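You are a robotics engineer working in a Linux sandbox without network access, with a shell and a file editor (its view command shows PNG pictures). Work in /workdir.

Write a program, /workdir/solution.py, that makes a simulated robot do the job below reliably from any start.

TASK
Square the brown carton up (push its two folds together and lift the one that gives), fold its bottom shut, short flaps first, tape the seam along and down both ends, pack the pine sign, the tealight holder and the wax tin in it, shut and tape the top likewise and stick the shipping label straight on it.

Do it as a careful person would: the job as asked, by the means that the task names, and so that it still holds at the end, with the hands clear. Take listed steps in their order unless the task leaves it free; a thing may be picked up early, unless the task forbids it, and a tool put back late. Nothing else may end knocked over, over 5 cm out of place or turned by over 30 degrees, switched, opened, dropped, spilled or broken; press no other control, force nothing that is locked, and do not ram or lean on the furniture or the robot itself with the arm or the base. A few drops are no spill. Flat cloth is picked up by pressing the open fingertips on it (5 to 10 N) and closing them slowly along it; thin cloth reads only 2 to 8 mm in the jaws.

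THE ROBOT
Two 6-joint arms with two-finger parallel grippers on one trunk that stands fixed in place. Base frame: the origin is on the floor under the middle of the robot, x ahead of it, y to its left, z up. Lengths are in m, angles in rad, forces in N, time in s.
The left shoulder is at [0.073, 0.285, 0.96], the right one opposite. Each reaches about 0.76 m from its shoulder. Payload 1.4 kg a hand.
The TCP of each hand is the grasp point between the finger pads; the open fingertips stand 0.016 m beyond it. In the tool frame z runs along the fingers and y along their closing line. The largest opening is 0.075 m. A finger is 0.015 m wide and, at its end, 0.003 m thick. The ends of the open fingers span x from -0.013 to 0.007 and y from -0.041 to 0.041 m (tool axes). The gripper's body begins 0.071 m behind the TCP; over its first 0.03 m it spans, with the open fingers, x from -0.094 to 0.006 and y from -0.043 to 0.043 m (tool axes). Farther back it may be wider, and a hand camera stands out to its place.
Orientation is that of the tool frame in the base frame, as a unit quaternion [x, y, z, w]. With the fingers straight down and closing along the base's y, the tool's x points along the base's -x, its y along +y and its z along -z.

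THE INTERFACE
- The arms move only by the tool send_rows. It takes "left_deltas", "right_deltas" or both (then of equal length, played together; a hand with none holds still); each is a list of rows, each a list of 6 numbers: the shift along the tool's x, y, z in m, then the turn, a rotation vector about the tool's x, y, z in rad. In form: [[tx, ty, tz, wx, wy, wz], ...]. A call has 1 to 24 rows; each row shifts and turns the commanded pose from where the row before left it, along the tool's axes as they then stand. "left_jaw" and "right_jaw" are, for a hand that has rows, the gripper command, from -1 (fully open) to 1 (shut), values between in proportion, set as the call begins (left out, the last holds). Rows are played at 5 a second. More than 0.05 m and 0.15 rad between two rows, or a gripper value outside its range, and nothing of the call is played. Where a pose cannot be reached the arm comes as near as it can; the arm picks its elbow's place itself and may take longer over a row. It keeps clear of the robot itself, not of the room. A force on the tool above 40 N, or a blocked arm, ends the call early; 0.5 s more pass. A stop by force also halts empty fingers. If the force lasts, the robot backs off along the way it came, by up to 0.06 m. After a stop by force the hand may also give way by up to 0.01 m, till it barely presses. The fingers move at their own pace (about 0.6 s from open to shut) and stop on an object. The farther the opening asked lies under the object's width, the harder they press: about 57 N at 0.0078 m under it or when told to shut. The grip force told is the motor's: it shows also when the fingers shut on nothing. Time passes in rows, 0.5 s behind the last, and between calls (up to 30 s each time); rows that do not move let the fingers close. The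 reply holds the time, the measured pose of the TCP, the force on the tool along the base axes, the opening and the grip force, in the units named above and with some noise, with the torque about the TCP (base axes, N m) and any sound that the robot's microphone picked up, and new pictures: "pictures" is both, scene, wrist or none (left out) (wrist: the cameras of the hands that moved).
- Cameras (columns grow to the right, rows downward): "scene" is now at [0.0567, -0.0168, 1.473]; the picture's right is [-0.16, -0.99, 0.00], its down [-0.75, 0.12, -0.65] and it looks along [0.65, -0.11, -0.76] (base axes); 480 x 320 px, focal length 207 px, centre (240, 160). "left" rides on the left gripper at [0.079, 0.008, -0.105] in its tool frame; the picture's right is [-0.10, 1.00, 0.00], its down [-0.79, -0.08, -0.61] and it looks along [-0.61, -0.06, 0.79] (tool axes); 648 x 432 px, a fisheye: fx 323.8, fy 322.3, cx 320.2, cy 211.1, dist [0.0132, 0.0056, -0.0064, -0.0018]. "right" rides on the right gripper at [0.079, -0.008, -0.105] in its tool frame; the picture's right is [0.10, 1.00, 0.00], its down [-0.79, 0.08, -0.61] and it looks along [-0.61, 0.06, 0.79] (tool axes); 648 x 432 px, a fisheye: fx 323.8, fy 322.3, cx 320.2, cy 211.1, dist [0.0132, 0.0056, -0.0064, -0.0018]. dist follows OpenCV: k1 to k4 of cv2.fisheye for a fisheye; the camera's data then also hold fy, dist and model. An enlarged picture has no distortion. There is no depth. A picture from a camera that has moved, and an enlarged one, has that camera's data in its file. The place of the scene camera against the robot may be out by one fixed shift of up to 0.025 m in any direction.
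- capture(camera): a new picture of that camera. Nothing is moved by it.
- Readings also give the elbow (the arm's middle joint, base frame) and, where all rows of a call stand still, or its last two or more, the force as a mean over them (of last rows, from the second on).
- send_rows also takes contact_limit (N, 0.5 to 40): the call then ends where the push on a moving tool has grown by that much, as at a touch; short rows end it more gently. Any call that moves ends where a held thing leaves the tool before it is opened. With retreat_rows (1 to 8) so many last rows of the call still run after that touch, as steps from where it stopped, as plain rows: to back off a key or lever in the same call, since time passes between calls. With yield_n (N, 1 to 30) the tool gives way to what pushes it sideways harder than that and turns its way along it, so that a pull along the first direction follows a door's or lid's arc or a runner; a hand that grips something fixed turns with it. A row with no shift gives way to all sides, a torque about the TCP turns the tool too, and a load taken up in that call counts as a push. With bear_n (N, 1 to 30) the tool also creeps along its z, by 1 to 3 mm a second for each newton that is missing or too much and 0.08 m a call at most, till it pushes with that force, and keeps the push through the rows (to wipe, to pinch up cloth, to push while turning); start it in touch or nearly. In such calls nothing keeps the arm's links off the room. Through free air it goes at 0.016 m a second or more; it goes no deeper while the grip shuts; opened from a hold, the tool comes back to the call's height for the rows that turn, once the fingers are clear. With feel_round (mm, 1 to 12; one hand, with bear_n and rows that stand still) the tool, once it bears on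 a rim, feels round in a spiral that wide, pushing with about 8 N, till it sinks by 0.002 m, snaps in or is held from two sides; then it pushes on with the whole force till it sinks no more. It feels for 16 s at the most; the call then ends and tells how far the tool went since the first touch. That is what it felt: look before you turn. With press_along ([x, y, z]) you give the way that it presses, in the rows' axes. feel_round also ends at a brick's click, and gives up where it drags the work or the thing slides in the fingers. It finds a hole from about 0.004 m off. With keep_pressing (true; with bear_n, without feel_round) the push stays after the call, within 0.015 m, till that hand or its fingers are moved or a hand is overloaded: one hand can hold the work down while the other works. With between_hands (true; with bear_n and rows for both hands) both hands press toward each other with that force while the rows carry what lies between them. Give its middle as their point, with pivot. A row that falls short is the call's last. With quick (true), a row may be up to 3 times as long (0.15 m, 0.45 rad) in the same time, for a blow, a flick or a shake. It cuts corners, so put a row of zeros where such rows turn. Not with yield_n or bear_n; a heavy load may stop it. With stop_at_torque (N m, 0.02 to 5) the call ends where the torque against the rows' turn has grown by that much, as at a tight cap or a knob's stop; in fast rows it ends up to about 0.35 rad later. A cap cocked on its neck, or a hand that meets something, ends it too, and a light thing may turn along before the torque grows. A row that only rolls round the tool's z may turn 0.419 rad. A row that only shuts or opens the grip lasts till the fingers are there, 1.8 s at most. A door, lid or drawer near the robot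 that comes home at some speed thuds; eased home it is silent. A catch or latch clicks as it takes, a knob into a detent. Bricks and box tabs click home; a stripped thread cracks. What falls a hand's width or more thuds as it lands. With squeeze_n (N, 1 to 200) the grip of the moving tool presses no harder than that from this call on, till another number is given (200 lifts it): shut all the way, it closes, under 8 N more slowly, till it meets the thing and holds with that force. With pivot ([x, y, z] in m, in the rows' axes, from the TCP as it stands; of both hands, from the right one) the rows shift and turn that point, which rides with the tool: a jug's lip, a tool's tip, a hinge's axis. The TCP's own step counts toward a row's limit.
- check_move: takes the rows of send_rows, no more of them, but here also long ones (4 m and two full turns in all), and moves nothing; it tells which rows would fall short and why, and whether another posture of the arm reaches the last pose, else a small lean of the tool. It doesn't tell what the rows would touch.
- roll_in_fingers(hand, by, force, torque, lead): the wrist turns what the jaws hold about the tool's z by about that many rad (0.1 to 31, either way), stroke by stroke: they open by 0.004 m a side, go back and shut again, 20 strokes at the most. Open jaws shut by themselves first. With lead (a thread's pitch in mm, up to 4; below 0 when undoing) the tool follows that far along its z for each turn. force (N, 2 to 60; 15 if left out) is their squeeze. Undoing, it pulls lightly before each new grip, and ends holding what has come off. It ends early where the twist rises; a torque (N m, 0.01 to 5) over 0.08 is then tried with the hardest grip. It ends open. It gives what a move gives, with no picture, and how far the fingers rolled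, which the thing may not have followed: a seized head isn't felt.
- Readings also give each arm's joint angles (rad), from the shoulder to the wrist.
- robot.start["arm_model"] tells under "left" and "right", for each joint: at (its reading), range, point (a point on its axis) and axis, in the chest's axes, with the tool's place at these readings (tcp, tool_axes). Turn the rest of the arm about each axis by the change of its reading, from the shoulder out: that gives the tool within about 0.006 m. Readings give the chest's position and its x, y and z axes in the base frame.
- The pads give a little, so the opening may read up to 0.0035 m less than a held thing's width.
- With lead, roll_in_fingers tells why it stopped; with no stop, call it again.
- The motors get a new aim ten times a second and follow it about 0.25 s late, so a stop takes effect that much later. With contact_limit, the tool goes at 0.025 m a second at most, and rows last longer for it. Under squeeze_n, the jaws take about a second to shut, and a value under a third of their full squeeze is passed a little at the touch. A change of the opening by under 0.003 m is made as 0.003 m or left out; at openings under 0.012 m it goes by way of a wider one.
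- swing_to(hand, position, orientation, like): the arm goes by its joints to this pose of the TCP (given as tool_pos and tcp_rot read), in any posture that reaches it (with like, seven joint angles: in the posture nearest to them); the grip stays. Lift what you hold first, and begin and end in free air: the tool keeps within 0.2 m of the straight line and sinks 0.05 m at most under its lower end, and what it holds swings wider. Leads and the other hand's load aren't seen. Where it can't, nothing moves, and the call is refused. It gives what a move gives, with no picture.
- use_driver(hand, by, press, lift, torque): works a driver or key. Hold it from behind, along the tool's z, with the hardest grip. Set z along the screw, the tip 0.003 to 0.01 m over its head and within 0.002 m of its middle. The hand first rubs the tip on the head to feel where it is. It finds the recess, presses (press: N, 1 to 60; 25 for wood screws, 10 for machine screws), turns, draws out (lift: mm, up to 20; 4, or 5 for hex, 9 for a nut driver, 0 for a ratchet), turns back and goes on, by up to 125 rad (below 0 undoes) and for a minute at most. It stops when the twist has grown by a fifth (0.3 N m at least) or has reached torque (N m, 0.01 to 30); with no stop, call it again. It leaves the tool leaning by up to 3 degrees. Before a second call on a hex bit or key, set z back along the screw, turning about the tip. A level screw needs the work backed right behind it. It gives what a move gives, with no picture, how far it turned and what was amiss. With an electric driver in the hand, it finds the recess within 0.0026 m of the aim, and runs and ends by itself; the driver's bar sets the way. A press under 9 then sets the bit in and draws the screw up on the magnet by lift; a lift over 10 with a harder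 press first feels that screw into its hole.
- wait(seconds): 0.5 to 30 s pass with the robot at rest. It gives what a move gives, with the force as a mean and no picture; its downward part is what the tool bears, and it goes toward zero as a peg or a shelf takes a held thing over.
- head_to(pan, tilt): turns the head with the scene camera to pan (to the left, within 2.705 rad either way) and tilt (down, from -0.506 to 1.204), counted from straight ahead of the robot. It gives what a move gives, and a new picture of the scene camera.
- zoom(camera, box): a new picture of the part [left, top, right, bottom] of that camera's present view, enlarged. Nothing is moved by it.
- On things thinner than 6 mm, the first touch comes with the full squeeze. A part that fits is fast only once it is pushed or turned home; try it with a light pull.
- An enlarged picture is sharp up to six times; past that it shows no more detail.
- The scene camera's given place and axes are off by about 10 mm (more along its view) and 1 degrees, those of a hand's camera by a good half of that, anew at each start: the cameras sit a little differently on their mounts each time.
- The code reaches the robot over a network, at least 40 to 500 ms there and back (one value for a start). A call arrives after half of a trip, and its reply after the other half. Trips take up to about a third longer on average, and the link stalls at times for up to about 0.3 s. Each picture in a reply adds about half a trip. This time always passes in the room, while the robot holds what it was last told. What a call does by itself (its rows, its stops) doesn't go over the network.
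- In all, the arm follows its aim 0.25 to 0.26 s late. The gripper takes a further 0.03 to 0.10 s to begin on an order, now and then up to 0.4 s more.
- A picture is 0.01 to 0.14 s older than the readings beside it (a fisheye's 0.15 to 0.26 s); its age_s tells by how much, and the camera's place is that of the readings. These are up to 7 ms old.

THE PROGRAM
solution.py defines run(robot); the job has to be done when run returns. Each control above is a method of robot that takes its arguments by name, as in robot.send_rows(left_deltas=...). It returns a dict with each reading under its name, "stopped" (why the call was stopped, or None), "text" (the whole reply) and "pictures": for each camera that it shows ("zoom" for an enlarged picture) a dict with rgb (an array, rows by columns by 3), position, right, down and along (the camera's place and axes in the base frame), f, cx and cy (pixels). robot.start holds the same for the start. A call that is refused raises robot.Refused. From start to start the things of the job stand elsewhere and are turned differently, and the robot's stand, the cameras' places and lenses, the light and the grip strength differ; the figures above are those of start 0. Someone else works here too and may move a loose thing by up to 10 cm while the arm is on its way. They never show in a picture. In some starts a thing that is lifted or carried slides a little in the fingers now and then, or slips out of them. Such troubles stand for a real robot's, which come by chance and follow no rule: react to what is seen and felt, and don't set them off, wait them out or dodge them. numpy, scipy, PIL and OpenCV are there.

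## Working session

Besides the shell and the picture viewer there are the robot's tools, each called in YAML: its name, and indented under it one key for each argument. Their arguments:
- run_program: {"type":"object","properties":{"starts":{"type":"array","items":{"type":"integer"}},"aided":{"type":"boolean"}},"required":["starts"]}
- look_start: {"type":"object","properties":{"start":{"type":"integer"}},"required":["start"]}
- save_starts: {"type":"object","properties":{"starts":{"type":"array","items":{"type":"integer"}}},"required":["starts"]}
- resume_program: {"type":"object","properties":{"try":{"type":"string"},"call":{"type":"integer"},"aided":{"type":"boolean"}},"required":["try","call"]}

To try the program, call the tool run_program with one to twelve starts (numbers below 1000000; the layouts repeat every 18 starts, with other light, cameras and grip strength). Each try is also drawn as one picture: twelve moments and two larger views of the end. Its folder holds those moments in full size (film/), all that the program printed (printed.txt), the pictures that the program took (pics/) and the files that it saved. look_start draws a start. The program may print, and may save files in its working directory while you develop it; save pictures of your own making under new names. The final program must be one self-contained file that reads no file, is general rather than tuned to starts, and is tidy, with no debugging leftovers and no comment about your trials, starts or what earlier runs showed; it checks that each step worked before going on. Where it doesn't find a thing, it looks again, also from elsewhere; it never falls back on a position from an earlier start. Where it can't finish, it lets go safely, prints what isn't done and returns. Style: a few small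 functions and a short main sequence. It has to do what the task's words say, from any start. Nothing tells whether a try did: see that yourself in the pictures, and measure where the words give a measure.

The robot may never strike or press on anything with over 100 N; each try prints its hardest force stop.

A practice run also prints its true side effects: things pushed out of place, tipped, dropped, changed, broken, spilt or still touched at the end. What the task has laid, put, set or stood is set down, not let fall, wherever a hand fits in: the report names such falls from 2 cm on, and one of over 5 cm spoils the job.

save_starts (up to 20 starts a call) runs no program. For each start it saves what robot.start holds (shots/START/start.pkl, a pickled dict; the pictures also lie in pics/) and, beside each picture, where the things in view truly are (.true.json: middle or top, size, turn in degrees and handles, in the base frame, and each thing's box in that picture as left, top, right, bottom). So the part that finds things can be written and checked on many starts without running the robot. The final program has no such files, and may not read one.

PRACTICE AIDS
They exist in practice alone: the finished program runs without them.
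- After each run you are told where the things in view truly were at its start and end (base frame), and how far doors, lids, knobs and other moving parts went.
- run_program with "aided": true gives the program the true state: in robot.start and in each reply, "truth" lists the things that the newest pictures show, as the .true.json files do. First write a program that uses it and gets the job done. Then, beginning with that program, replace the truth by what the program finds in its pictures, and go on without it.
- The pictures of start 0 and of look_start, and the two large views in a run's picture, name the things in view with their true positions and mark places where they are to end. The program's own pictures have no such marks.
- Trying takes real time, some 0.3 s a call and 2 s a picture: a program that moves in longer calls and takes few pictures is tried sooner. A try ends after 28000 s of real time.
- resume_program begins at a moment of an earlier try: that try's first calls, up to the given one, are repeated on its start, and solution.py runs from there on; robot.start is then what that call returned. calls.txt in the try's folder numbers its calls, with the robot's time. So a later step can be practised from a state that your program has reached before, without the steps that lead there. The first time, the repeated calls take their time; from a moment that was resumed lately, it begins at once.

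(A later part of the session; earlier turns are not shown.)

```bash
cd /workdir && cat src/e_square.py src/f_turn.py; cat dev/m1.py dev/m3.py dev/b.sh dev/l.sh
```

```text
# ---------------------------------------------------------------- squaring up


def aimed(box, ahead=0, aside=0, spin=0):
    """Fingers down, then pointed ahead and to the left by so many degrees."""
    return box.axes @ turn(AHEAD, aside) @ turn(LEFT, -ahead) @ down(spin)


def approach(arms, look, poses, **how):
    """Bring hands to their poses before a thing, and follow it if it has been moved meanwhile."""
    thing = look()
    for limit in (0.015, 0.02, 0.025, 0.025):
        goals = poses(thing)
        arms.travel(**goals, **how)
        thing = look()
        if all(norm(pose.point - goals[hand].point) < limit for hand, pose in poses(thing).items()):
            return thing
    raise Trouble('it does not stay in its place')


def board_gaps(arms, box):
    corners = box.corners() * [1, 1, 0] + (TABLE + 0.007) * UP
    return [arms.things[name].gap(corners).min() for name in ('black board', 'red board', 'leaflet')]


def fold_room(arms, box):
    """How much room the flat carton has, and the hands on the table beside its folds."""
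    beside = box.foot + np.outer([HALF_LENGTH + 0.03, -0.295], box.along) + 0.007 * UP
    gaps = [arms.things[name].gap(beside).min() for name in ('black board', 'red board')]
    hand = Pose(beside[0] - 0.017 * box.along - 0.012 * box.across, aimed(box, 0, -22))
    return min(0.015, *gaps, *board_gaps(arms, box), arms.room(['carton'], left=[hand]) + 0.01)


def lay_out(arms, eyes):
    """Drag the flat carton to the nearest place where both folds are free and in easy reach."""
    def hands(box, height=0.0, force=0.0):
        axes = {hand: aimed(box, np.interp(box.foot[0], [0.33, 0.45], [3, 18]), -15 * SIDE[hand]) for hand in SIDE}
        return {hand: Pose(box.foot + ahead * box.across + s * box.along + (0.008 + height) * UP, axes[hand], -force * UP)
                for hand, s in (('left', 0.05), ('right', -0.2))}

    def at(x, y):
        return box._replace(foot=on_table([x, y]), yaw=0)

    box = eyes.box
    goal = at(*best(lambda *place: fold_room(arms, at(*place)) - 0.02 * norm(at(*place).foot - eyes.site),
                    eyes.site[0] + np.arange(-0.01, 0.05, 0.01), np.arange(-0.1, 0.15, 0.005)))
    ahead = max(0, 0.335 - min(box.foot[0], goal.foot[0]))
    for _ in range(4):
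        if abs(box.foot[0] - goal.foot[0]) < 0.03 and abs(box.yaw) < 9 and fold_room(arms, box) > fold_room(arms, goal) - 0.008:
            return
        box = approach(arms, eyes.carton_place, lambda box: hands(box, 0.035), opening=0)
        arms.move(step=0.012, rest=1, **in_step(hands(box), hands(box, 0, 8), hands(goal, 0, 8)))
        for _ in range(2):
            for hand in SIDE:
                arms.trim(hand, AHEAD, LEFT)
            arms.move(rest=1, **hands(goal, 0, 8))
        arms.move(step=0.015, **in_step(hands(goal, 0, 2), hands(goal, 0.05)))
        box = eyes.carton(foot=goal.foot, yaw=0)


def push_folds(arms, eyes, slant):
    """Push the two folds together and lift the one that gives, till the carton leans the other way.
    Lying flat, it opens only when pushed just between its layers: one right finger rests on the table,
    and the hand's slant sets the edge of the other at that height."""
    def hands(box, skew, force=0.0, lean=22, out=0.0, height=0.0, press=0.0):
        box = box._replace(foot=box.foot - 0.012 * box.across)
        fixed, gives = box.foot + HALF_LENGTH * box.along + CARD * UP, box.fold(skew)
        way, ahead = unit(gives - fixed), np.interp(skew, [20, 70], [0, 12])
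        return dict(left=Pose(fixed + out * box.along + (level['left'] + height) * UP, aimed(box, ahead, -lean),
                              force * way * [1, 1, 0.3] - press * UP, TIP - 0.003 * LEFT),
                    right=Pose(gives - out * box.along + (level['right'] + height) * UP, aimed(box, ahead, slant),
                               -force * way - press * UP, TIP + 0.0065 * LEFT))

    def push(*stages, rest=2):
        arms.move(step=0.006, rest=rest, **in_step(*(hands(box, *stage) for stage in stages)))
        return norm(arms.where('left') - arms.where('right'))

    def release(skew, lean):
        arms.move(step=0.012, **in_step(*(hands(box, a, 0, lean) for a in np.linspace(skew, start, 5)), hands(box, start, 0, lean, 0.025, 0.05)))

    flat = eyes.box.skew < 15
    start, slant, level = (FLAT, slant, dict(left=0, right=0)) if flat else (eyes.box.skew, 10, dict(left=0, right=-0.02))
    box = approach(arms, eyes.carton_place, lambda box: hands(box, start, 0, 22, 0.013, 0.03), opening=dict(left=0, right=0.007))
    push((start, 0, 22, 0.013, -0.007), rest=1)
    level = {hand: level[hand] - 0.007 - arms.lag(hand)[2] * (flat or hand == 'left') for hand in SIDE}  # DEV print('level', level, arms.gap('right'))
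    span = push((start, 0, 22, 0.013, 0, 2.5 * flat), (start, 0, 22, -0.003, 0, 2.5 * flat), (start, 5, 22, -0.003, 0, 2.5 * flat))
    for skew, force, least, most in ((FLAT, 9, -1, 0.012), (9, 12, -1, 0.012), (11, 17, -1, 0.012), (13, 20, -1, 0.012), (28, 19, 0.004, 0.03), (45, 13, 0.006, 1)) if flat else ((start, 8, -1, 1), (max(45, start), 11, -1, 1)):
        span, before = push((skew, force)), span  # DEV log(arms, 'span %d %d %.1f %.1f %s %s' % (skew, force, 1000 * span, 1000 * (before - span), fmt(1000 * arms.lag('left')), fmt(1000 * arms.lag('right'))))
        if not least < before - span < most:
            push((skew, 6))
            return release(skew, 22)
    box = eyes.carton(skew=45)
    push((60, 8))
    box = box._replace(foot=box.foot + min(0, -0.09 - box.foot[1]) * box.along)
    push((62, 6))
    box = eyes.carton(foot=box.foot + arms.lag('right') * [0, -1, 0], skew=62)
    level['left'] = arms.where('left')[2] - TABLE - CARD
    push((65, 6), (78, 5, 28), (90, 4, 35), (100, 4, 42), (110, 4, 50), (124, 4, 55), rest=15)
    start = 60
    release(124, 45)
    eyes.foresee(skew=75)


def at_fold(hand, box, style, out=0.0, height=0.0, force=0.0):
    """The shut fingers at the lying carton's lower fold; style: how far they point ahead and inward."""
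    outward, axes = SIDE[hand] * box.along, aimed(box, style[0], -SIDE[hand] * style[1])
    return Pose(box.foot + (HALF_LENGTH + CARD + out) * outward + (0.006 + height) * UP, axes, -force * outward)


def press_over(arms, eyes):
    """Lean the carton over as far as its folds go, from where it springs back to square.
    The right fingers sit astride the upper fold and bear down on it, so that the carton does not slide."""
    def astride(box, skew, force=0.0, rest=90):
        slant, moment = np.interp(skew, [60, 139], [40, 20]), 0.55 * np.clip((skew - rest) / 48, 0, 1)
        push = (moment / 0.15 + force * cos(skew)) / sin(skew) * box.along - force * UP
        point = box.fold(skew) + (0.04 * sin(skew + slant) - CARD) / sin(skew) * box.along + CARD * UP
        return Pose(point, aimed(box, 8, slant), push if force else ZERO, TIP + 0.02 * LEFT)

    def stop(box, *how):
        return at_fold('left', box, (10, 48), *how)

    box = approach(arms, eyes.carton_place, lambda box: dict(left=stop(box, 0.02, 0.02), right=astride(box, box.skew).back(0.055)), opening=dict(left=0, right=0.04))
    arms.move(step=0.007, rest=1, left=stop(box, 0.002), right=astride(box, box.skew).back(-0.002))
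    arms.move(step=0.007, **in_step(*(dict(left=stop(box, 0, 0, 1), right=astride(box, skew, 6, box.skew)) for skew in np.linspace(box.skew, 105, 4))))
    arms.move(step=0.015, left=[stop(box, 0.05, 0.02), stop(box, 0.11, 0.05)])
    arms.move(step=0.007, rest=10, right=[astride(box, skew, 6, box.skew) for skew in (115, 127, 139)])
    arms.move(step=0.01, right=[astride(box, skew, 5) for skew in (125, 112, 104)] + [astride(box, 96), astride(box, 92).back(0.07)])
    eyes.foresee(skew=90)


def square_up(arms, eyes):
    for slant in (38, 33, 43, 38, 28, 48, 35, 41, 38):
        skew = eyes.carton().skew
        if abs(skew - 90) < 8:
            return
        if skew < 15:
            lay_out(arms, eyes)
        if skew < 55:
            push_folds(arms, eyes, slant)
        else:
            press_over(arms, eyes)
    raise Trouble('the carton is not square')


# ---------------------------------------------------------------- moving and tipping the carton


def leaning(hand, box, tilt, toward, spin=0):
    """Fingers at the hand's end of the carton: tilted from level toward ahead (0) or down (90), and spun about their length."""
    inward, lean = -SIDE[hand] * box.along, cos(toward) * box.across - sin(toward) * UP
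    return frame(cos(tilt) * inward + sin(tilt) * lean, lean) @ yawed(spin)


def touching(point, normal, axes, force=0.0):
    """The leading edge of the fingertips on a surface, pressing on it."""
    return Pose(point, axes, -force * normal, np.array([np.interp(normal @ axes[:, 0], [-0.1, 0.1], [0.005, -0.011]), 0, 0.015]))


def on_end(hand, box, point, style, out=0.0, force=0.0):
    """The open jaws astride the end wall's edge: one finger's pad on that wall, across from a point in the carton's middle plane."""
    outward, pad = SIDE[hand] * box.along, np.array([-0.003, -0.0375 * sin(style[2]), 0.016])
    return Pose(point + (HALF_LENGTH + CARD + out) * outward, leaning(hand, box, *style), -force * outward, pad)


def shift(arms, eyes, foot, yaw):
    """Take the carton between the hands and bring it to a place: a lying one by its lower folds, else by its end walls."""
    def hand_at(hand, box, style, out=0.0, force=0.0, lift=0.0):
        if lying:
            return at_fold(hand, box, style, out, (0.003 if hand == 'left' else 0.02) + out / 2, force)
        return on_end(hand, box, box.middle + (lift + 0.022) * UP, style, out, force)

    def hands(box, *how):
        return {hand: hand_at(hand, box, styles[hand], *how) for hand in SIDE}

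    def room(hand, style):
        return min(0.012, arms.room(['carton'], opening, **{hand: [hand_at(hand, b, style, out) for b in (box, goal) for out in (0, 0.05)]}))

    box, goal = eyes.box, eyes.box._replace(foot=foot, yaw=yaw)
    lying = box.turns in (LYING, LYING_TAPED)
    opening, squeeze, choices = (0, 5, ((10, 0, -12, -24), (45, 38))) if lying else (0.075, 7, ((30, 38), (70, 85, 58), (90, -90)))
    styles = {hand: best(lambda *style: room(hand, style), *choices) for hand in SIDE}  # DEV print(styles, [round(float(room(h, styles[h])), 3) for h in SIDE])
    box = approach(arms, eyes.carton_place, lambda box: hands(box, 0.04), opening=opening)
    arms.move(step=0.01, rest=1, **hands(box, 0.012))
    for hand in SIDE:
        arms.trim(hand, box.across, UP)
    arms.move(step=0.007, rest=1, **in_step(hands(box, -0.003), hands(box, 0, squeeze)))
    way = [box._replace(foot=box.foot + k * (foot - box.foot), yaw=box.yaw + k * (yaw - box.yaw)) for k in (0, 0.33, 0.67, 1)]
    arms.move(step=0.012, rest=1, **in_step(*(hands(b, 0, squeeze, 0.012) for b in way)))
    for hand in SIDE:
        arms.trim(hand, goal.across)
    arms.move(step=0.006, rest=1, **hands(goal, 0, squeeze, -0.002))
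    arms.move(step=0.012, **in_step(hands(goal), hands(goal, 0.02), hands(goal, 0.05, 0, 0.015)))
    eyes.foresee(foot=foot, yaw=yaw)


def slide(arms, eyes, foot, yaw):
    """Bring the carton to a place, unless it is there."""
    for _ in range(4):
        box = eyes.carton()
        if norm(box.foot - foot) < 0.025 and abs(box.yaw - yaw) < 6:
            return
        shift(arms, eyes, foot, yaw)
    raise Trouble('the carton does not stay where it is brought')


def on_upper_flap(box, site, style, angle, lift=0.0):
    """The left hand on the lying carton's upper flap, as the carton rises by angle on its far edge and comes to the site."""
    aside, tilt = style
    k, beyond = np.interp(angle, [25, 72], [0, 1]), LONG_HINGE + (CARD if box.taped else FLAP)
    axes = yawed((1 - k) * box.yaw)
    pivot = (1 - k) * (box.foot + beyond * box.across) + k * (site - (HALF_WIDTH + CARD) * AHEAD)
    edge = pivot + axes @ turn(LEFT, angle) @ [-LONG_HINGE - FLAP - beyond, aside, 2 * HALF_WIDTH + 1.5 * CARD] + lift * UP
    inward, along, normal = (axes @ turn(LEFT, np.interp(angle, [0, 25, 72, 90], [38, 38, 90, 95]))).T
    fingers = sin(tilt) * inward - cos(tilt) * along
    return Pose(edge + 0.028 * inward, frame(fingers, np.cross(normal, fingers)))


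def rising_style(arms, box, site):
    """The best way to stand the carton up from where it lies, and the room that it leaves."""
    def room(style):
        way = [on_upper_flap(box, site, style, angle, 0.01) for angle in (0, 25, 50, 72, 90)]
        return min(0.02, arms.room(['carton'], 0.05, left=[way[0].back(0.06).moved(0.01 * UP), *way]))

    style = max(((0.035, 40), (0.05, 40), (0.025, 30)), key=room)
    return style, room(style)


def lying_site(arms, eyes, box):
    """The nearest place where the lying carton leaves the left hand room at its open end."""
    def at(x, y, yaw):
        return box._replace(foot=on_table([x, y]), yaw=yaw)

    def merit(*place):
        black, red, leaflet = board_gaps(arms, at(*place))
        room = min(0.012, black + 0.005, red, leaflet + 0.004, rising_style(arms, at(*place), eyes.site)[1] - 0.008)
        return room - 0.02 * norm(at(*place).foot - box.foot) - 0.00005 * abs(place[2] - box.yaw)

    return at(*best(merit, eyes.site[0] + np.arange(-0.02, 0.07, 0.02), eyes.site[1] + np.arange(-0.12, 0.01, 0.03), (0, -10, -20)))


def stand_up(arms, eyes):
    """Hook the lying carton's upper flap, pinch it as the carton rises on its far edge, and stand it on that end."""
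    def pinch(box, *how):
        return on_upper_flap(box, eyes.site, style, *how)

    arms.park('right')
    style = rising_style(arms, eyes.carton(), eyes.site)[0]  # DEV print(rising_style(arms, eyes.box, eyes.site))
    box = approach(arms, eyes.carton_place, lambda box: dict(left=pinch(box, 0, 0.02).back(0.06)), opening=0.075)
    arms.move(step=0.012, left=[pinch(box, 0, 0.02), pinch(box, 0, 0.007)])
    arms.grip(left=0.026)
    arms.move(step=0.012, left=[pinch(box, angle) for angle in (8, 16, 22)])
    arms.move(rest=3, opening=0, left=pinch(box, 25))
    expect(0.0005 < arms.gap('left') < 0.008, 'the flap is not between the fingers')
    stood = Carton(eyes.site, 0, box.turns + 1)
    eyes.or_else = [box, stood]
    arms.move(step=0.015, rest=1, left=[pinch(box, *how) for how in ((35, 0.01), (47, 0.02), (60, 0.02), (72, 0.025))])
    arms.trim('left')
    arms.move(step=0.008, rest=1, left=[pinch(box, *how) for how in ((78, 0.018), (85, 0.01), (90, 0))])
    arms.grip(left=0.04)
    arms.move(step=0.02, left=[pinch(box, 90, lift) for lift in (0.02, 0.07)])
    eyes.foresee(**stood._asdict())


def tipping(hand, box, foot, style, k, lift=0.0, out=0.0, force=0.0):
    """A hand on the standing carton's end wall, when the carton is part k of the way to lying at foot."""
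    start, end = box.middle - 0.04 * box.across + 0.015 * UP, foot + 0.015 * AHEAD + (HALF_WIDTH + CARD + 0.04) * UP
    return on_end(hand, box, start + k * (end - start) + lift * UP, np.add(style, [0, 62 * k, 0]), out, force)


def tipping_styles(arms, box, foot):
    """The best way for each hand to lay the carton down, and the room that they leave."""
    def room(hand, style):
        way = [tipping(hand, box, foot, style, *how) for how in ((0, 0, 0.04), (0, 0), (0.5, 0.05), (1, 0.03), (1, -0.005), (1, 0, 0.04))]
        return min(0.012, arms.room(['carton'], 0.075, **{hand: way}))

    styles = {hand: best(lambda *style: room(hand, style), (26, 32, 20), (35, 45, 25, 55), (90, -90)) for hand in SIDE}
    return styles, min(room(*item) for item in styles.items())


def lay_down(arms, eyes):
    """Bring the taped carton to where the hands have room, lift it by its ends, turn it onto its far side and set it down."""
    def standing_at(x):
        return eyes.box._replace(foot=on_table([x, foot[1]]), yaw=0)

    def merit(x):
        return min(tipping_styles(arms, standing_at(x), foot)[1], board_gaps(arms, standing_at(x))[2] - 0.01) - 0.02 * x

    def hands(box, *how):
        return {hand: tipping(hand, box, foot, styles[hand], *how) for hand in SIDE}

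    foot = lying_site(arms, eyes, eyes.box._replace(turns=LYING_TAPED, yaw=0)).foot
    slide(arms, eyes, standing_at(*best(merit, eyes.site[0] + np.arange(0, 0.07, 0.015))).foot, 0)
    styles = tipping_styles(arms, eyes.box, foot)[0]  # DEV print(tipping_styles(arms, eyes.box, foot))
    box = approach(arms, eyes.carton_place, lambda box: hands(box, 0, 0, 0.045), opening=0.075)
    arms.move(step=0.01, rest=1, **hands(box, 0, 0, 0.012))
    for hand in SIDE:
        arms.trim(hand, box.across, UP)
    arms.move(step=0.006, rest=2, **in_step(hands(box, 0, 0, -0.004), hands(box, 0, 0, 0, 9)))
    eyes.or_else = [box, box._replace(foot=foot, turns=LYING_TAPED)]
    arms.move(step=0.008, **in_step(*(hands(box, k, lift, 0, 9) for k, lift in ((0.1, 0.025), (0.3, 0.05), (0.55, 0.062), (0.8, 0.06), (1, 0.045)))))
    arms.move(step=0.005, rest=1, **hands(box, 1, -0.008, 0, 6))
    arms.move(step=0.012, **in_step(hands(box, 1), hands(box, 1, 0.005, 0.05)))
    eyes.foresee(foot=foot, turns=LYING_TAPED)


def turn_to(arms, eyes, turns):
    for _ in range(8):
        box = eyes.carton()
        if box.turns == turns:
            return
        if box.turns == LYING and abs(box.skew - 90) > 12:
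            square_up(arms, eyes)
        elif box.turns == BOTTOM_UP:
            lay_down(arms, eyes)
        else:
            place = lying_site(arms, eyes, box)
            if rising_style(arms, box, eyes.site)[1] < min(0.008, rising_style(arms, place, eyes.site)[1] - 0.008):
                shift(arms, eyes, place.foot, place.yaw)
            else:
                stand_up(arms, eyes)
    raise Trouble('the carton does not turn over')


def choose_site(arms, box):
    """Where the carton is to stand: in easy reach, clear of the leaflet, and with room for the right hand."""
    def merit(x, y):
        black, red, leaflet = np.min([board_gaps(arms, Carton(on_table([x, y]), yaw, UPRIGHT)) for yaw in (0, TAPING_YAW)], 0)
        return min(black, 0.02) + 2 * min(leaflet, 0.03) + 0.1 * min(red, 0.15) - 0.2 * abs(y - 0.03) - 0.1 * abs(x - 0.38)

    nearest = max(0.32, box.corners()[:, 0].min() + 0.085)
    return on_table(best(merit, nearest + np.arange(0, 0.07, 0.01), np.arange(-0.08, 0.12, 0.01)))


TRACE=set(); SHOW='zoom'; TRIES=2
def main(arms,eyes):
    steps(arms,eyes)
TRACE={'crease_long_flaps','shut_long_flaps','fold_short_flaps','ease_short_flaps'}; SHOW='zoom'; TRIES=1
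def main(arms,eyes):
    restore('147')
    ease_bottom(arms,eyes); fold_short_flaps(arms,eyes); shut_long_flaps(arms,eyes)
cd /workdir; cat src/[a-c]*.py $(ls src/d_*.py 2>/dev/null) src/[e-y]*.py dev/aid.py dev/$1.py | sed 's/  # DEV /; /' > solution.py; python3 -m py_compile solution.py
# l.sh run start from-pattern [n]
f=/workdir/runs/$1_start$2/log.txt; echo "== $2"; sed -n "/$3/,\$p" $f | grep -v "^level\|gun err\|tips\| span \|^Trouble" | sed 's/np.float64//g; s/the commanded pose.*//' | cut -c1-170 | awk '{k=$0; sub(/^ *[0-9]+ #[0-9]+ /,"",k); if(k!=p) print; p=k}' | head -${4:-40}
```

```bash
cd /workdir && cat dev/aid.py; cat dev/oo.py; cat dev/st.py
```

```text
# ======== development only: truth-backed eyes, logging ========
import pickle, os
np.set_printoptions(precision=3, suppress=True, linewidth=160)
def carton_fit(th):
    def model(x):
        K=Rot.from_rotvec(x[3:6]).as_matrix(); H,L,W=K.T; a=x[6]; d=-np.cos(a)*L+np.sin(a)*W; n=np.sin(a)*L+np.cos(a)*W; o=x[:3]
        side={'front':(o-0.075*d-0.00175*W,L,0.051),'back':(o+0.075*d+0.00175*W,-L,0.051),'left':(o+0.105*L+0.00175*n,d,0.047),'right':(o-0.105*L-0.00175*n,-d,0.047)}
        r=[]
        for k,(p,ax,h) in side.items():
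            t=th.get('brown carton %s wall'%k)
            if t: r+=[*(p-t['centre']),*(0.1*(H+t['axis'])),0.1*(a-np.radians(180-t['now'] if k=='back' else t['now']))]
            for e,sg in (('bottom',1),('top',-1)):
                t=th.get('brown carton %s %s flap'%(k,e))
                if t: r+=[*(p-sg*h*H-t['pivot']),*(0.1*(sg*ax-t['axis']))]
        return r+[1e-5*(a-np.pi/2)]*7
    top=None
    for b in (0,1.57,-1.57,3.0):
        s=least_squares(model,[0.4,0,0.82,0,b,0,1.4])
        if top is None or s.cost<top.cost: top=s
        if top.cost<2e-5: break
    x=top.x
    return x[:3],Rot.from_rotvec(x[3:6]).as_matrix(),np.degrees(x[6])
def true_carton(th,old):
    o,K,a=carton_fit(th); yaw=yaw_of(K[:,1])-90; H=yawed(yaw).T@K[:,0]
    pitch=np.degrees(np.arctan2(-H[2],H[0])); turns=int(round(pitch/90))%4
    foot=on_table(o+(0.075*cos(a)*K[:,1] if turns==0 else 0))
    names={1:('front bottom','back bottom','left bottom','right bottom'),3:('back top','front top','left top','right top')}.get(turns)
    flaps=tuple(th.get('brown carton %s flap'%n,{'now':old.flaps[i]})['now'] for i,n in enumerate(names)) if names else (0,0,0,0)
    box=Carton(foot,yaw,turns,a,flaps)
    return box,(wrap(pitch,90),np.degrees(np.arcsin(K[2,1])),o[2]-box.middle[2])
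def true_gun(t,G0):
    c=np.array(t['centre']); d=np.array(t['handles'][0])-c
    def f(w):
        G=Rot.from_rotvec(w).as_matrix()@G0; n=G[:,0]
        return [*((G@[-0.0935,-0.017,0]-d)/0.0005),(np.degrees(np.arccos(np.clip(G[2,2],-1,1)))-t['tilt'])/0.3,*(0.02*w),wrap(yaw_of(n)-t['yaw'])/0.5]
    G=yawed(t['yaw']) if t['tilt']<3 else Rot.from_rotvec(least_squares(f,np.zeros(3)).x).as_matrix()@G0
    return Gun(c+G@[0.1415,-0.0505,0],G)
def true_block(t):
    lo,hi=t['foot_top_z']; return Block(np.array([*t['centre'][:2],(lo+hi)/2]),yawed(t['yaw']),np.array([*t['size'][:2],hi-lo])/2)
LAST={}
def overlay(v,name,*shapes):
    im=(v.picture['rgb']*(0.65+0.35*v.open)[...,None]).astype(np.uint8)
    for s in shapes:
        for u in v.project(Sketch(s,v.eye,0.005).points): cv2.circle(im,tuple(int(k) for k in np.round(u)),0,(0,255,255),-1)
    cv2.putText(im,'%d %s'%(CALLS[0],name),(4,14),0,0.5,(255,255,0),1); cv2.imwrite('o_%04d.jpg'%CALLS[0],im[...,::-1])
def show_box(b): return '%d (%.3f %.3f) y%.0f a%.0f%s'%(b.turns,*b.foot[:2],b.yaw,b.skew,np.round(b.flaps).astype(int) if b.turns%2 else '')
class DevEyes(Eyes):
    said=None
    def look(s,*a,**k):
        s.view=v=Eyes.look(s,*a,**k); import sys; pic=dict(v.picture); pic['rgb']=cv2.imencode('.png',pic['rgb'])[1]
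        with open('data.pkl','ab') as f:
            pickle.dump(dict(tag=sys._getframe(1).f_code.co_name,call=CALLS[0],pic=pic,truth=LAST.get('truth'),mount=s.mount.copy(),box=s.box and tuple(s.box),hidden=s.hidden(k.get('with_load',True)),
                whole=None if s.whole.picture is getattr(s,'kept',None) else s.whole.picture,pose={h:s.arms.reading(h) for h in SIDE},things={k:tuple(t) for k,t in s.things.items()}),f)
        s.kept=s.whole.picture; return v
    def th(s): return {t['name']:t for t in LAST.get('truth') or []}
    def shows_carton(s,view,box,plainly):
        ok=Eyes.shows_carton(s,view,box,plainly); q=view.quality(solid(box.faces()),'card'); overlay(view,show_box(box)+' q%.2f %.2f %.2f'%q,solid(box.faces())); text='BOX '+show_box(box); th=s.th()
        if sum('wall' in n or 'flap' in n for n in th)>=4:
            t,off=true_carton(th,box); e=1000*(box.foot-t.foot)[:2]
            if t.turns!=box.turns or np.abs(e).max()>6 or abs(t.yaw-box.yaw)>2.5 or abs(t.skew-box.skew)>2.5 or np.abs(np.subtract(t.flaps,box.flaps)).max()>6: text+=' TRUE '+show_box(t)
            if max(abs(off[0]),abs(off[1]))>2.5: text+=' OFF %.0f %.0f'%off[:2]
        else: text+=' ?'
        if not ok or q[1]<0.13: text+=' Q %.2f %.2f %.2f'%q
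        if not ok or s.said is None or s.said.turns!=box.turns or norm(s.said.foot-box.foot)>0.004 or np.abs(carton_numbers(s.said)-carton_numbers(box)).max()>2.5 or 'TRUE' in text: log(s.arms,text)
        s.said=box; return ok
    def gun(s):
        try: g=Eyes.gun(s)
        except Trouble: overlay(s.view,'no gun'); raise
        overlay(s.view,'gun q%.2f %.2f %.2f'%s.view.quality(gun_shape(g),'red'),gun_shape(g)); t=s.th().get('red tape gun')
        if t and norm(g.roller-true_gun(t,g.axes).roller)>0.007: log(s.arms,'gun err %s tilt %s'%(np.round(1000*(g.roller-true_gun(t,g.axes).roller)),t['tilt']))
        return g
    def held_gun(s,guess):
        try: g=Eyes.held_gun(s,guess)
        except Trouble: overlay(s.view,'no held gun',gun_shape(guess)); raise
        overlay(s.view,'held q%.2f %.2f %.2f'%s.view.quality(gun_shape(g),'red'),gun_shape(g)); t=s.th().get('red tape gun')
        log(s.arms,'held gun off %s %s true %s'%(np.round(1000*(g.roller-guess.roller)),np.degrees(Rot.from_matrix(g.axes@guess.axes.T).as_rotvec()).round(),np.round(1000*(true_gun(t,g.axes).roller-guess.roller)) if t else '?'))
        return g
import builtins
LOUD=[False]
def print(*a):
    with open('log.txt','a') as f: builtins.print(*a,file=f)
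    if LOUD[0]: builtins.print(*a)
def say(*a):
    print(*a)
    if not LOUD[0]: builtins.print(*a)
def troubled(arms,eyes,title,trouble):
    import traceback; tb=traceback.extract_tb(trouble.__traceback__)
    say('#%d T %s: %s'%(CALLS[0],'>'.join(f.name for f in tb[1:] if f.name not in ('g','expect','move','traced_move','call')),str(trouble)[:110])); save()
    if eyes.whole is not None: overlay(eyes.look(eyes.box.middle+0.04*UP,0.27),'trouble')
def steps(arms,eyes,last=99):
    while STEP[0]<min(last+1,len(STEPS)):
        log(arms,'STEP %d %s'%(STEP[0],STEPS[STEP[0]][0])); save()
        if not attempt(arms,eyes,*STEPS[STEP[0]]): say('FAILED step',STEP[0],'#%d'%CALLS[0]); return
        STEP[0]+=1
    save(); say('DONE to step',STEP[0]-1,'#%d'%CALLS[0])
def log(arms,text): print('%4.0f #%d %s'%(arms.reply['time'],CALLS[0],text))
CALLS=[0]
class Counted:
    def __init__(s,r): s._r=r; s.start=r.start; s.Refused=r.Refused
    def __getattr__(s,n):
        def call(**k):
            CALLS[0]+=1; r=getattr(s._r,n)(**k); LAST['truth']=r.get('truth')
            extra=[l for l in r.get('text','').split('\n') if l and not l.startswith(('time','left','right','chest','head','stops so far','stopped in','picture','zoom','truth'))]
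            extra+=[l.replace('out of reach, approached as far as the arm can:','') for l in r.get('text','').split('\n') if 'out of reach' in l]
            if extra and n=='send_rows': print('     #%d'%CALLS[0],' | '.join(extra)[:150])
            return r
        return call
def traced(name):
    f=globals()[name]
    def g(arms,*a,**k):
        log(arms,'> '+name); save(); return f(arms,*a,**k)
    g.__name__=name; globals()[name]=g
for n in 'lay_out push_folds press_over shift stand_up lay_down ease_short_flaps fold_short_flaps shut_long_flaps crease_long_flaps tow pick_gun tack run_strip pick_good stow_good peel_label lay_label rub_label let_go'.split(): traced(n)
CROP=np.s_[80:293,160:480]; ONLY=None; TRACE=set(); SHOW='wrist'; FORCES=False; SPLIT=0; LOCAL=False
def fmt(v): return '('+' '.join('%d'%round(k) for k in v)+')'
_move=Arms.move
def move(s,*a,**k):
    import sys; fr=sys._getframe(1); name=fr.f_code.co_name
    n=min([len(k[h]) if isinstance(k[h],list) else 1 for h in SIDE if h in k])
    if name in TRACE and SPLIT and n>SPLIT:
        for i in range(0,n,SPLIT): traced_move(s,name,*a,**{**k,'rest':k.get('rest',0) if i+SPLIT>=n else 0,**{h:k[h][i:i+SPLIT] for h in SIDE if h in k}})
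    else: traced_move(s,name,*a,**k)
def traced_move(s,name,*a,**k):
    _move(s,*a,**k)
    if name in TRACE:
        hands=[h for h in SIDE if h in k]; text=' '.join('%s%s%s'%(h[0].upper(),fmt(1000*s.lag(h)),'F'+fmt(s.reply[h+'_force']) if FORCES else '') for h in hands); th={}
        for h in ([h for h in hands if ONLY in (None,h)] if SHOW=='wrist' else ['zoom'] if SHOW=='zoom' else []):
            if h=='zoom': v=EYE[0].look(np.mean([s.aim(h).point for h in hands],0),0.16); im=v.picture['rgb'].copy()
            else: r=s.robot.capture(camera=h); im=cv2.resize(r['pictures'][h]['rgb'][CROP],(480,320),interpolation=cv2.INTER_CUBIC); im=(255*(im/255)**0.7).astype(np.uint8)
            th.update({t['name']:t for t in LAST['truth'] or []})
            cv2.putText(im,'%d %s %s'%(CALLS[0],name,h),(4,14),0,0.5,(255,255,0),1); cv2.imwrite('o_%04d.jpg'%CALLS[0],im[...,::-1])
        if sum('wall' in n or 'flap' in n for n in th)>=2:
            t,off=true_carton(th,EYE[0].box); text+=' T '+show_box(t)+(' OFF %.0f %.0f %.3f'%off if max(abs(off[0]),abs(off[1]),500*abs(off[2]))>2.5 else '')
            if LOCAL:
                o,K,_=carton_fit(th); text+=' in '+' '.join(fmt(1000*K.T@(s.where(h)-o))+fmt(100*K.T@s.reading(h)[1][:,2]) for h in hands)
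            elif t.turns==0: text+=''.join(' %s%.0f'%(''.join(w[0] for w in n.split()[2:4]),v['now']) for n,v in th.items() if 'flap' in n and abs(v['now'])>1)
        if 'red tape gun' in th and len(s.arm['left'].held):
            b=EYE[0].box; g0=MORE.get('hold',WORK_HOLD).gun(*s.reading('left')); g=true_gun(th['red tape gun'],g0.axes)
            text+=' G%s rot%s apart %.0f'%(fmt(1000*(g.roller-b.top)@b.axes),fmt(np.degrees(Rot.from_matrix(g.axes@g0.axes.T).as_rotvec())@b.axes),1000*apart(s.body('left'),s.body('right')))
        log(s,' .%s %s'%(name[:5],text))
Arms.move=move; EYE=[]
_route=Arms.route
def route(s,hand,goal,other,ignore):
    q=_route(s,hand,goal,other,ignore); b=s.arm[hand].balls(q); g=np.minimum(s.clearance(b,ignore),apart(b,other))
    if g.min()<min(0.012,g[0]-0.004,g[-1]-0.004): print('     #%d ROUTE'%CALLS[0],hand,np.round(1000*g[::2]).astype(int))
    return q
Arms.route=route
_row=Arm.row
def row(s,aim):
    q,m=joints(s.name,[aim])
    if m[0]<-0.03 and CALLS[0]!=getattr(s,'warned',None): s.warned=CALLS[0]; print('     #%d REACH'%CALLS[0],s.name,aim.point,q[0].round(1),m.round(2))
    return _row(s,aim)
Arm.row=row

STEP=[0]
def save(name=None):
    e=EYE[0]; a=e.arms
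    if e.whole is None: return
    st=dict(e={k:(tuple(v) if isinstance(v,tuple) else v) for k,v in e.__dict__.items() if k in('mount','box','site','table_edge','lying_gun')},whole=e.whole.picture,
        things={k:tuple(t) for k,t in a.things.items()},arm={h:{k:(tuple(v) if k in ('aim','origin') and v is not None else v) for k,v in a.arm[h].__dict__.items()} for h in SIDE},calls=CALLS[0],time=a.reply['time'],at=np.r_[a.reading('left')[0],a.reading('right')[0]],
        more={k:tuple(v) for k,v in e.gun_places.items()},step=STEP[0],faults=dict(FAULTS),q=np.r_[a.angles('left'),a.angles('right')])
    pickle.dump(st,open('s_%d.pkl'%CALLS[0],'wb'))
    if name: log(a,'saved '+name)
MORE={}
def restore(run):
    import glob; p=np.r_[EYE[0].arms.angles('left'),EYE[0].arms.angles('right')]
    st=min((pickle.load(open(f,'rb')) for f in glob.glob('/workdir/runs/%s/s_*.pkl'%(run if '_' in run else run+'_*'))),key=lambda st:0.01*abs(st.get('time',0)-EYE[0].arms.reply['time'])+0.3*norm(st['q']-p)); FAULTS.update(st['faults']); e=EYE[0]; a=e.arms; e.__dict__.update(st['e']); e.box=Carton(*e.box); e.lying_gun=Gun(*e.lying_gun); e.whole=View(st['whole'],e.mount)
    a.things.update({k:Block(*t) for k,t in st['things'].items()}); CALLS[0]=st['calls']; e.gun_places={k:Gun(*v) for k,v in st['more'].items()}; STEP[0]=st.get('step',0)
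    if abs(st['time']-a.reply['time'])>0.6: print('RESTORE MISMATCH',st['time'],a.reply['time'])
    for h in SIDE: a.arm[h].__dict__.update(st['arm'][h]); a.arm[h].aim=Pose(*a.arm[h].aim); a.arm[h].origin=a.arm[h].origin and Pose(*a.arm[h].origin)
def run(robot):
    import traceback
    robot=Counted(robot); arms=Arms(robot)
    EYE.append(EYES(robot,arms))
    try: main(arms,EYE[0])
    except Trouble as e: say('#%d TROUBLE %s'%(CALLS[0],e))
    except Exception: say(traceback.format_exc()[-700:])
    robot.head_to(pan=2.5,tilt=-0.4)
EYES=DevEyes

def peek(arms,hand,eye,target,name='peek'):
    """wrist camera at eye looking at target"""
    c=np.array([0.079,0,-0.105]); v=unit(np.array([-0.61,0,0.79])); C=frame(v,np.array([0.79,0,0.61])); best_=None
    for spin in range(0,360,20):
        R=frame(target-eye,UP+0.01*AHEAD)@yawed(spin)@C.T; p=Pose(eye,R,ZERO,c); r=arms.room(opening=0,**{hand:[p]})
        if best_ is None or r>best_[0]: best_=r,p
    if best_[0]<0: print('peek no room',best_[0]); return
    arms.travel(opening=0,**{hand:best_[1]}); im=arms.robot.capture(camera=hand)['pictures'][hand]['rgb']; im=cv2.resize(im[56:376,84:564],(480,320)); im=(255*(im/255)**0.7).astype(np.uint8)
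    cv2.putText(im,'%d %s %s'%(CALLS[0],name,hand),(4,14),0,0.5,(255,255,0),1); cv2.imwrite('o_%04d.jpg'%CALLS[0],im[...,::-1])
def ends(arms,eyes):
    b=eyes.box
    for h in SIDE: peek(arms,h,b.top+SIDE[h]*0.27*b.along+0.12*UP-0.05*b.across,b.top+SIDE[h]*0.105*b.along-0.03*UP)
    arms.park()
import sys,glob,cv2,numpy as np
# oo.py run cols scale start:call,call ...
a=sys.argv[1:]; ims=[]
for spec in a[3:]:
    s,calls=spec.split(':')
    fs=sorted(glob.glob('/workdir/runs/%s_start%s/o_*.jpg'%(a[0],s)))
    for c in calls.split(','):
        if '-' in c: lo,hi=map(int,c.split('-')); ims+=[cv2.imread(f) for f in fs if lo<=int(f[-8:-4])<=hi]
        else: ims.append(cv2.imread(min(fs,key=lambda f:abs(int(f[-8:-4])-int(c)))))
cols,sc=int(a[1]),float(a[2]); ims=[cv2.resize(i,None,fx=sc,fy=sc,interpolation=cv2.INTER_AREA) for i in ims]; ims+=[ims[0]*0]*(-len(ims)%cols)
cv2.imwrite('/workdir/pics/a.png',np.vstack([np.hstack(ims[i:i+cols]) for i in range(0,len(ims),cols)])); print(len(ims))
exec(open('/workdir/dev/off.py').read())
import types
def state(run,call):
    st=pickle.load(open(f'/workdir/runs/{run}/s_{call}.pkl','rb')); s0=pickle.load(open('/workdir/shots/0/start.pkl','rb'))
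    arms=Arms(types.SimpleNamespace(start=dict(s0))); e=Eyes(None,arms); FAULTS.update(st['faults']); e.__dict__.update(st['e']); e.box=Carton(*e.box); e.lying_gun=Gun(*e.lying_gun)
    arms.things.update({k:Block(*t) for k,t in st['things'].items()}); e.gun_places={k:Gun(*v) for k,v in st['more'].items()}
    for i,h in enumerate(SIDE):
        a=arms.arm[h]; a.__dict__.update(st['arm'][h]); a.aim=Pose(*a.aim); tcp,R,_=chain(h,st['q'][6*i:6*i+6],AS_TOLD); arms.reply[h+'_tool_pos']=tcp; arms.reply[h+'_tcp_rot']=Rot.from_matrix(R).as_quat()
    return arms,e
def why(arms,hand,poses,ignore=('carton',),opening=0):
    q,m=joints(hand,poses); b=balls(hand,q,opening,arms.arm[hand].held); lim=np.minimum(q-LOW,HIGH-q).min(0); n=balls(hand,q,opening,fault=AS_TOLD)
    out={'J%d'%(lim.argmin()+1):lim.min()/6,'reach':m.min()/6+1e-6,'table':(b[...,2]-TABLE-b[...,3]).min(),'plate':(PLATE.gap(b[...,:3])-b[...,3]).min(),'nplate':(PLATE.gap(n[...,:3])-n[...,3]).min(),'self':apart(b[...,:2,:],b[...,11:,:]).min()}
    out.update({n:(t.gap(b[...,:3])-b[...,3]).min() for n,t in arms.things.items() if n not in ignore}); k=min(out,key=out.get); return '%s %.0f'%(k[:6],1000*out[k])
def to_faces(box,b):
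    F=box.faces(); d=b[...,None,:3]-F[:,0]; u=np.clip((d*F[:,1]).sum(-1)/(F[:,1]**2).sum(-1),0,1); v=np.clip((d*F[:,2]).sum(-1)/(F[:,2]**2).sum(-1),0,1)
    return norm(d-u[...,None]*F[:,1]-v[...,None]*F[:,2])-b[...,None,3]
```

```bash
cd /workdir && cat src/d_eyes.py; sh dev/b.sh m1
```

```text
# ---------------------------------------------------------------- seeing

NO_FACES, NOTHING = np.zeros((0, 3, 3)), np.zeros((0, 2, 3))


def above(values, level, width):
    return 0.5 + 0.5 * np.tanh((values - level) / width)


def sides(faces):
    """The four sides of each face (corner, side, side), as lines (start, run)."""
    o, u, v = np.moveaxis(faces, 1, 0)
    return np.stack([np.concatenate([o, o + v, o, o + u]), np.concatenate([u, u, v, v])], 1)


def solid(faces, lines=NOTHING):
    """A shape: its faces, and the lines at which edges are to be seen."""
    return faces, np.concatenate([sides(faces), lines])


def box_faces(block):
    """The top and the four upright faces of a block."""
    a, b, c = (2 * block.axes * block.half).T
    o = block.middle - (a + b + c) / 2
    return np.array([(o + c, a, b), (o, a, c), (o + b, a, c), (o, b, c), (o + a, b, c)])


def ring(middle, axes, radius, count=20):
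    """A circle about the axes' z, as lines."""
    angles = np.linspace(0, 360, count + 1)
    points = middle + 1.008 * radius * (np.outer(cos(angles), axes[:, 0]) + np.outer(sin(angles), axes[:, 1]))
    return np.stack([points[:-1], np.diff(points, axis=0)], 1)


class Sketch:
    """Points on the edges and spots on the faces of a shape, as far as an eye sees them."""

    def __init__(self, shape, eye, pitch=0.008):
        (faces, lines), self.pitch = shape, pitch
        counts = np.maximum(1, norm(lines[:, 1]) // pitch).astype(int)
        self.line = np.repeat(np.arange(len(lines)), counts)
        self.part = np.concatenate([(np.arange(n) + 0.5) / n for n in counts])[:, None]
        points = self.edges(shape)[0]
        keep = np.flatnonzero(self.in_sight(points, faces, eye))
        keep = keep[np.unique(np.round(unit(points[keep] - eye) / pitch), axis=0, return_index=True)[1]]
        self.line, self.part = self.line[keep], self.part[keep]
        self.points, self.ways = self.edges(shape)
        grid = np.array(list(itertools.product((np.arange(7) + 0.5) / 7, repeat=2)))
        spots = (faces[:, :1] + grid @ faces[:, 1:]).reshape(-1, 3)
        areas = np.abs((np.repeat(np.cross(faces[:, 1], faces[:, 2]), 49, 0) * unit(eye - spots)).sum(1)) / 49
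        keep = self.in_sight(spots, faces, eye)
        self.spots, self.areas = spots[keep], areas[keep]

    def edges(self, shape):
        lines = shape[1][self.line]
        return lines[:, 0] + self.part * lines[:, 1], unit(lines[:, 1])

    @staticmethod
    def in_sight(points, faces, eye):
        normals, rays = np.cross(faces[:, 1], faces[:, 2]), eye - points
        t = ((faces[:, 0] * normals).sum(1) - points @ normals.T) / (rays @ normals.T + 1e-15)
        hits = points[:, None] + t[..., None] * rays[:, None] - faces[:, 0]
        uv = np.einsum('pfi,fij->pfj', hits, np.linalg.pinv(faces[:, 1:]))
        return ~((t > 0.002) & (uv > 0).all(2) & (uv < 1).all(2)).any(1)


class View:
    """A picture of the head camera: where its pixels look, which colours and which edges they show."""

    def __init__(self, picture, mount=np.zeros(6), whole=None, hidden=()):
        self.picture, self.focal = picture, picture['f']
        self.centre = np.array([picture['cx'], picture['cy']]) - 0.5
        self.remount(mount)
        logs = np.log(cv2.GaussianBlur(picture['rgb'].astype(np.float32), (0, 0), 1.0) + 4)
        self.tone = np.array([logs.mean(2), logs[..., 0] - logs[..., 1], logs[..., 1] - logs[..., 2]])
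        self.wood = self.wood_tone() if whole is None else whole.wood + self.tone_against(whole)
        self.open = np.ones(logs.shape[:2], np.float32)
        if whole:
            self.open[max(0, int(self.project(PLATE_EDGE + 0.008 * AHEAD)[1])):] = 0
        for ball in hidden:
            radius = self.focal * (ball[3] + 0.004) / max(0.1, (ball[:3] - self.eye) @ self.axes[:, 2])
            cv2.circle(self.open, tuple(np.clip(self.project(ball[:3]), -9999, 9999).astype(int).tolist()), int(radius), 0, -1)
        down_slope, right_slope = np.gradient(self.tone * np.float32([1, 2, 1.5])[:, None, None], axis=(1, 2))
        xx, xy, yy = (right_slope ** 2).sum(0), (right_slope * down_slope).sum(0), (down_slope ** 2).sum(0)
        self.slopes = np.sqrt([np.abs(xx * float(sin(a) ** 2) - xy * float(sin(2 * a)) + yy * float(cos(a) ** 2)) for a in range(0, 180, 15)])
        edges = self.slopes / (self.slopes + 0.03)
        edges -= np.roll(edges, 6, 0)
        self.edges = {blur: np.array([(cv2.GaussianBlur(cv2.dilate(e, np.ones((blur, blur))), (0, 0), 0.4 * blur + 0.4) - 0.06) * self.open
                                      for e in edges]) for blur in (1, 5)}

    def remount(self, mount):
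        """mount: how the camera really sits against what it tells, as a shift and a turn."""
        self.eye = self.picture['position'] + mount[:3]
        self.axes = Rot.from_rotvec(mount[3:]).as_matrix() @ np.column_stack([self.picture[k] for k in ('right', 'down', 'along')])

    def wood_tone(self):
        table = np.array(list(itertools.product(np.arange(0.36, 0.66, 0.01), np.arange(-0.75, 0.55, 0.01), [TABLE])))
        tones = self.tones(table)
        return np.median(tones[(tones[:, 1] > 0.12) & (tones[:, 2] > 0.22)], 0)

    def tones(self, points):
        return np.column_stack([self.sample(tone, self.project(points)) for tone in self.tone])

    def tone_against(self, whole):
        """By how much this picture is lighter and tinted, where it shows the same as the first one."""
        points = self.at_height(np.array(list(itertools.product(range(8, 480, 16), range(8, 320, 16)))), TABLE)
        changes = self.tones(points) - whole.tones(points)
        changes = changes[(np.abs(changes[:, 1:]).max(1) < 0.08) & (np.abs(whole.tones(points)[:, 0] - whole.wood[0]) < 0.6)]
        return np.median(changes, 0) if len(changes) > 20 else ZERO

    def colour(self, name):
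        """How surely (0 to 1) each pixel has that colour; colours are told against the table's wood."""
        light, red, yellow = self.tone - self.wood[:, None, None]
        grey = above(-red, 0.1, 0.03) * above(-yellow, 0.14, 0.03) * above(red, -0.36, 0.03)
        return {'card': lambda: above(cv2.GaussianBlur(yellow - 1.5 * red, (0, 0), 1.5), 0, 0.03) * above(yellow, -0.1, 0.03) * above(red, -0.15, 0.03),
                'wood': lambda: above(-np.abs(yellow - 2.1 * red), -0.2, 0.04) * above(yellow, -0.12, 0.03) * above(light, -0.7, 0.1),
                'grey': lambda: grey,
                'black': lambda: grey * above(-light, -0.1, 0.1),
                'white': lambda: grey * above(light, 0.45, 0.1),
                'maroon': lambda: above(red, 0.1, 0.03) * above(-yellow, 0.15, 0.02) * above(-red, -0.4, 0.03),
                'red': lambda: above(red - 0.5 * yellow, 0.45, 0.04) * above(-yellow, 0.1, 0.04),
                'walnut': lambda: above(red, 0.12, 0.03) * above(yellow, -0.14, 0.02),
                'green': lambda: above(-red, 0.38, 0.03)}[name]().astype(np.float32)

    def project(self, points):
        d = (points - self.eye) @ self.axes
        return self.centre + self.focal * d[..., :2] / np.maximum(d[..., 2:], 0.05)

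    def at_height(self, pixels, z):
        rays = ((pixels - self.centre) / self.focal) @ self.axes[:, :2].T + self.axes[:, 2]
        return self.eye + rays * (z - self.eye[2]) / np.minimum(rays[..., 2:], -0.01)

    @staticmethod
    def sample(image, pixels, layer=None):
        u, v = np.moveaxis(pixels, -1, 0).astype(np.float32)
        if layer is not None:
            height = image.shape[1]
            image, v = image.reshape(-1, image.shape[2]), np.where((v >= 0) & (v <= height - 1), v + height * layer, -9).astype(np.float32)
        shape = (-1, u.shape[-1])
        return cv2.remap(image, u.reshape(shape), v.reshape(shape), cv2.INTER_LINEAR).reshape(u.shape) if u.size else u

    def directed(self, points, ways):
        pixels = self.project(points)
        way = self.project(points + 0.002 * ways) - pixels
        return pixels, way, np.round(np.arctan2(way[..., 1], way[..., 0]) * 12 / np.pi).astype(int) % 12

    def match(self, sketch, paint, blur, pivot=ZERO, moves=np.zeros((1, 3))):
        """How well a sketch fits the edges and the paint, for each of the moves (x, y, yaw about pivot)."""
        turns = Rot.from_euler('z', -moves[:, 2:], degrees=True).as_matrix()
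        shifts = (pivot + moves * [1, 1, 0])[:, None]
        pixels, _, layer = self.directed((sketch.points - pivot) @ turns + shifts, sketch.ways @ turns)
        spots = self.sample(paint, self.project((sketch.spots - pivot) @ turns + shifts))
        return sketch.pitch * self.sample(self.edges[blur], pixels, layer).sum(1) + 25 * spots @ sketch.areas

    def paint(self, name):
        return (self.colour(name) - 0.5) * self.open

    def search(self, shape, x, paint, reach, swing, step=0.008, swing_step=5):
        """The best of the shape's placings x = (x, y, yaw, ...) on a grid, and its score."""
        shifts, yaws = np.arange(-(reach // step), reach // step + 1) * step, np.arange(-(swing // swing_step), swing // swing_step + 1) * swing_step
        moves = np.array(list(itertools.product(shifts, shifts, yaws)))
        scores = self.match(Sketch(shape(x), self.eye, 0.012), paint, 5, on_table(x), moves)
        return np.concatenate([x[:3] + moves[scores.argmax()], x[3:]]), scores.max()

    def sightings(self, shape, reach, pitch=0.006):
        """Look across the shape's edges for the picture's; gives a function for how far a shape's edges miss those."""
        sketch = Sketch(shape, self.eye, pitch)
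        pixels, way, layer = self.directed(sketch.points, sketch.ways)
        across, offsets = unit(way + 1e-9) @ [[0, 1], [-1, 0]], np.arange(-reach, reach + 0.1, 0.25)
        found = self.sample(self.edges[1], pixels[:, None] + offsets[:, None] * across[:, None], layer[:, None])
        nearest = (found * np.exp(-0.7 * (offsets / reach) ** 2)).argmax(1)
        seen = pixels + offsets[nearest, None] * across
        weight = np.clip(found[np.arange(len(found)), nearest], 0, 0.4) * (norm(way) * norm(sketch.points - self.eye) > 0.0005 * self.focal)
        return lambda shape: 2 * weight * ((self.project(sketch.edges(shape)[0]) - seen) * across).sum(1)

    def refine(self, shape, x, spread, reaches=(6, 3, 2)):
        """Fit the numbers x of a shape to the picture's edges; spread tells how far each may be off."""
        guess, spread = np.array(x, float), np.array(spread, float)
        x = np.zeros(len(guess))
        for reach in reaches:
            miss = self.sightings(shape(guess + x * spread), reach)
            x = adjust(lambda x: miss(shape(guess + x * spread)), x)
        return guess + x * spread

    def quality(self, shape, colour):
        """How much of a shape is in view, how clear its edges are there, and how much of it has its colour."""
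        sketch = Sketch(shape, self.eye)
        pixels, _, layer = self.directed(sketch.points, sketch.ways)
        shown, spots = self.sample(self.open, pixels), self.project(sketch.spots)
        areas = sketch.areas * self.sample(self.open, spots)
        return (shown.mean(), self.sample(self.edges[1], pixels, layer).sum() / (shown.sum() + 1),
                self.sample(self.colour(colour), spots) @ areas / (areas.sum() + 1e-9))

    def merit(self, shape, colour):
        shown, edges, coloured = self.quality(shape, colour)
        return min(shown, 0.4) * edges * (0.2 + coloured)

    def peak(self, colour, z, size, near, within):
        """Where, at height z, a patch of that size shows most of a colour."""
        xs, ys = (near[k] + np.arange(-within[k], within[k], 0.004) for k in (0, 1))
        grid = np.stack(np.broadcast_arrays(xs[:, None], ys, z), -1)
        amount = self.sample(self.colour(colour) * self.open, self.project(grid))
        return grid.reshape(-1, 3)[cv2.GaussianBlur(amount, (0, 0), size / 0.012, borderType=cv2.BORDER_CONSTANT).argmax()]


def adjust(misses, x):
    """Robust Gauss-Newton steps; x is scaled so that it is expected to be about 0 +- 1."""
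    for _ in range(2):
        now = misses(x)
        slope = np.column_stack([(misses(x + 0.01 * e) - now) / 0.01 for e in np.eye(len(x))])
        step = np.zeros(len(x))
        for _ in range(6):
            weighted = slope.T / (1 + ((now + slope @ step) / 0.6) ** 2)
            step = np.linalg.solve(weighted @ slope + np.eye(len(x)), -weighted @ now - x)
        x = x + step
    return x
```

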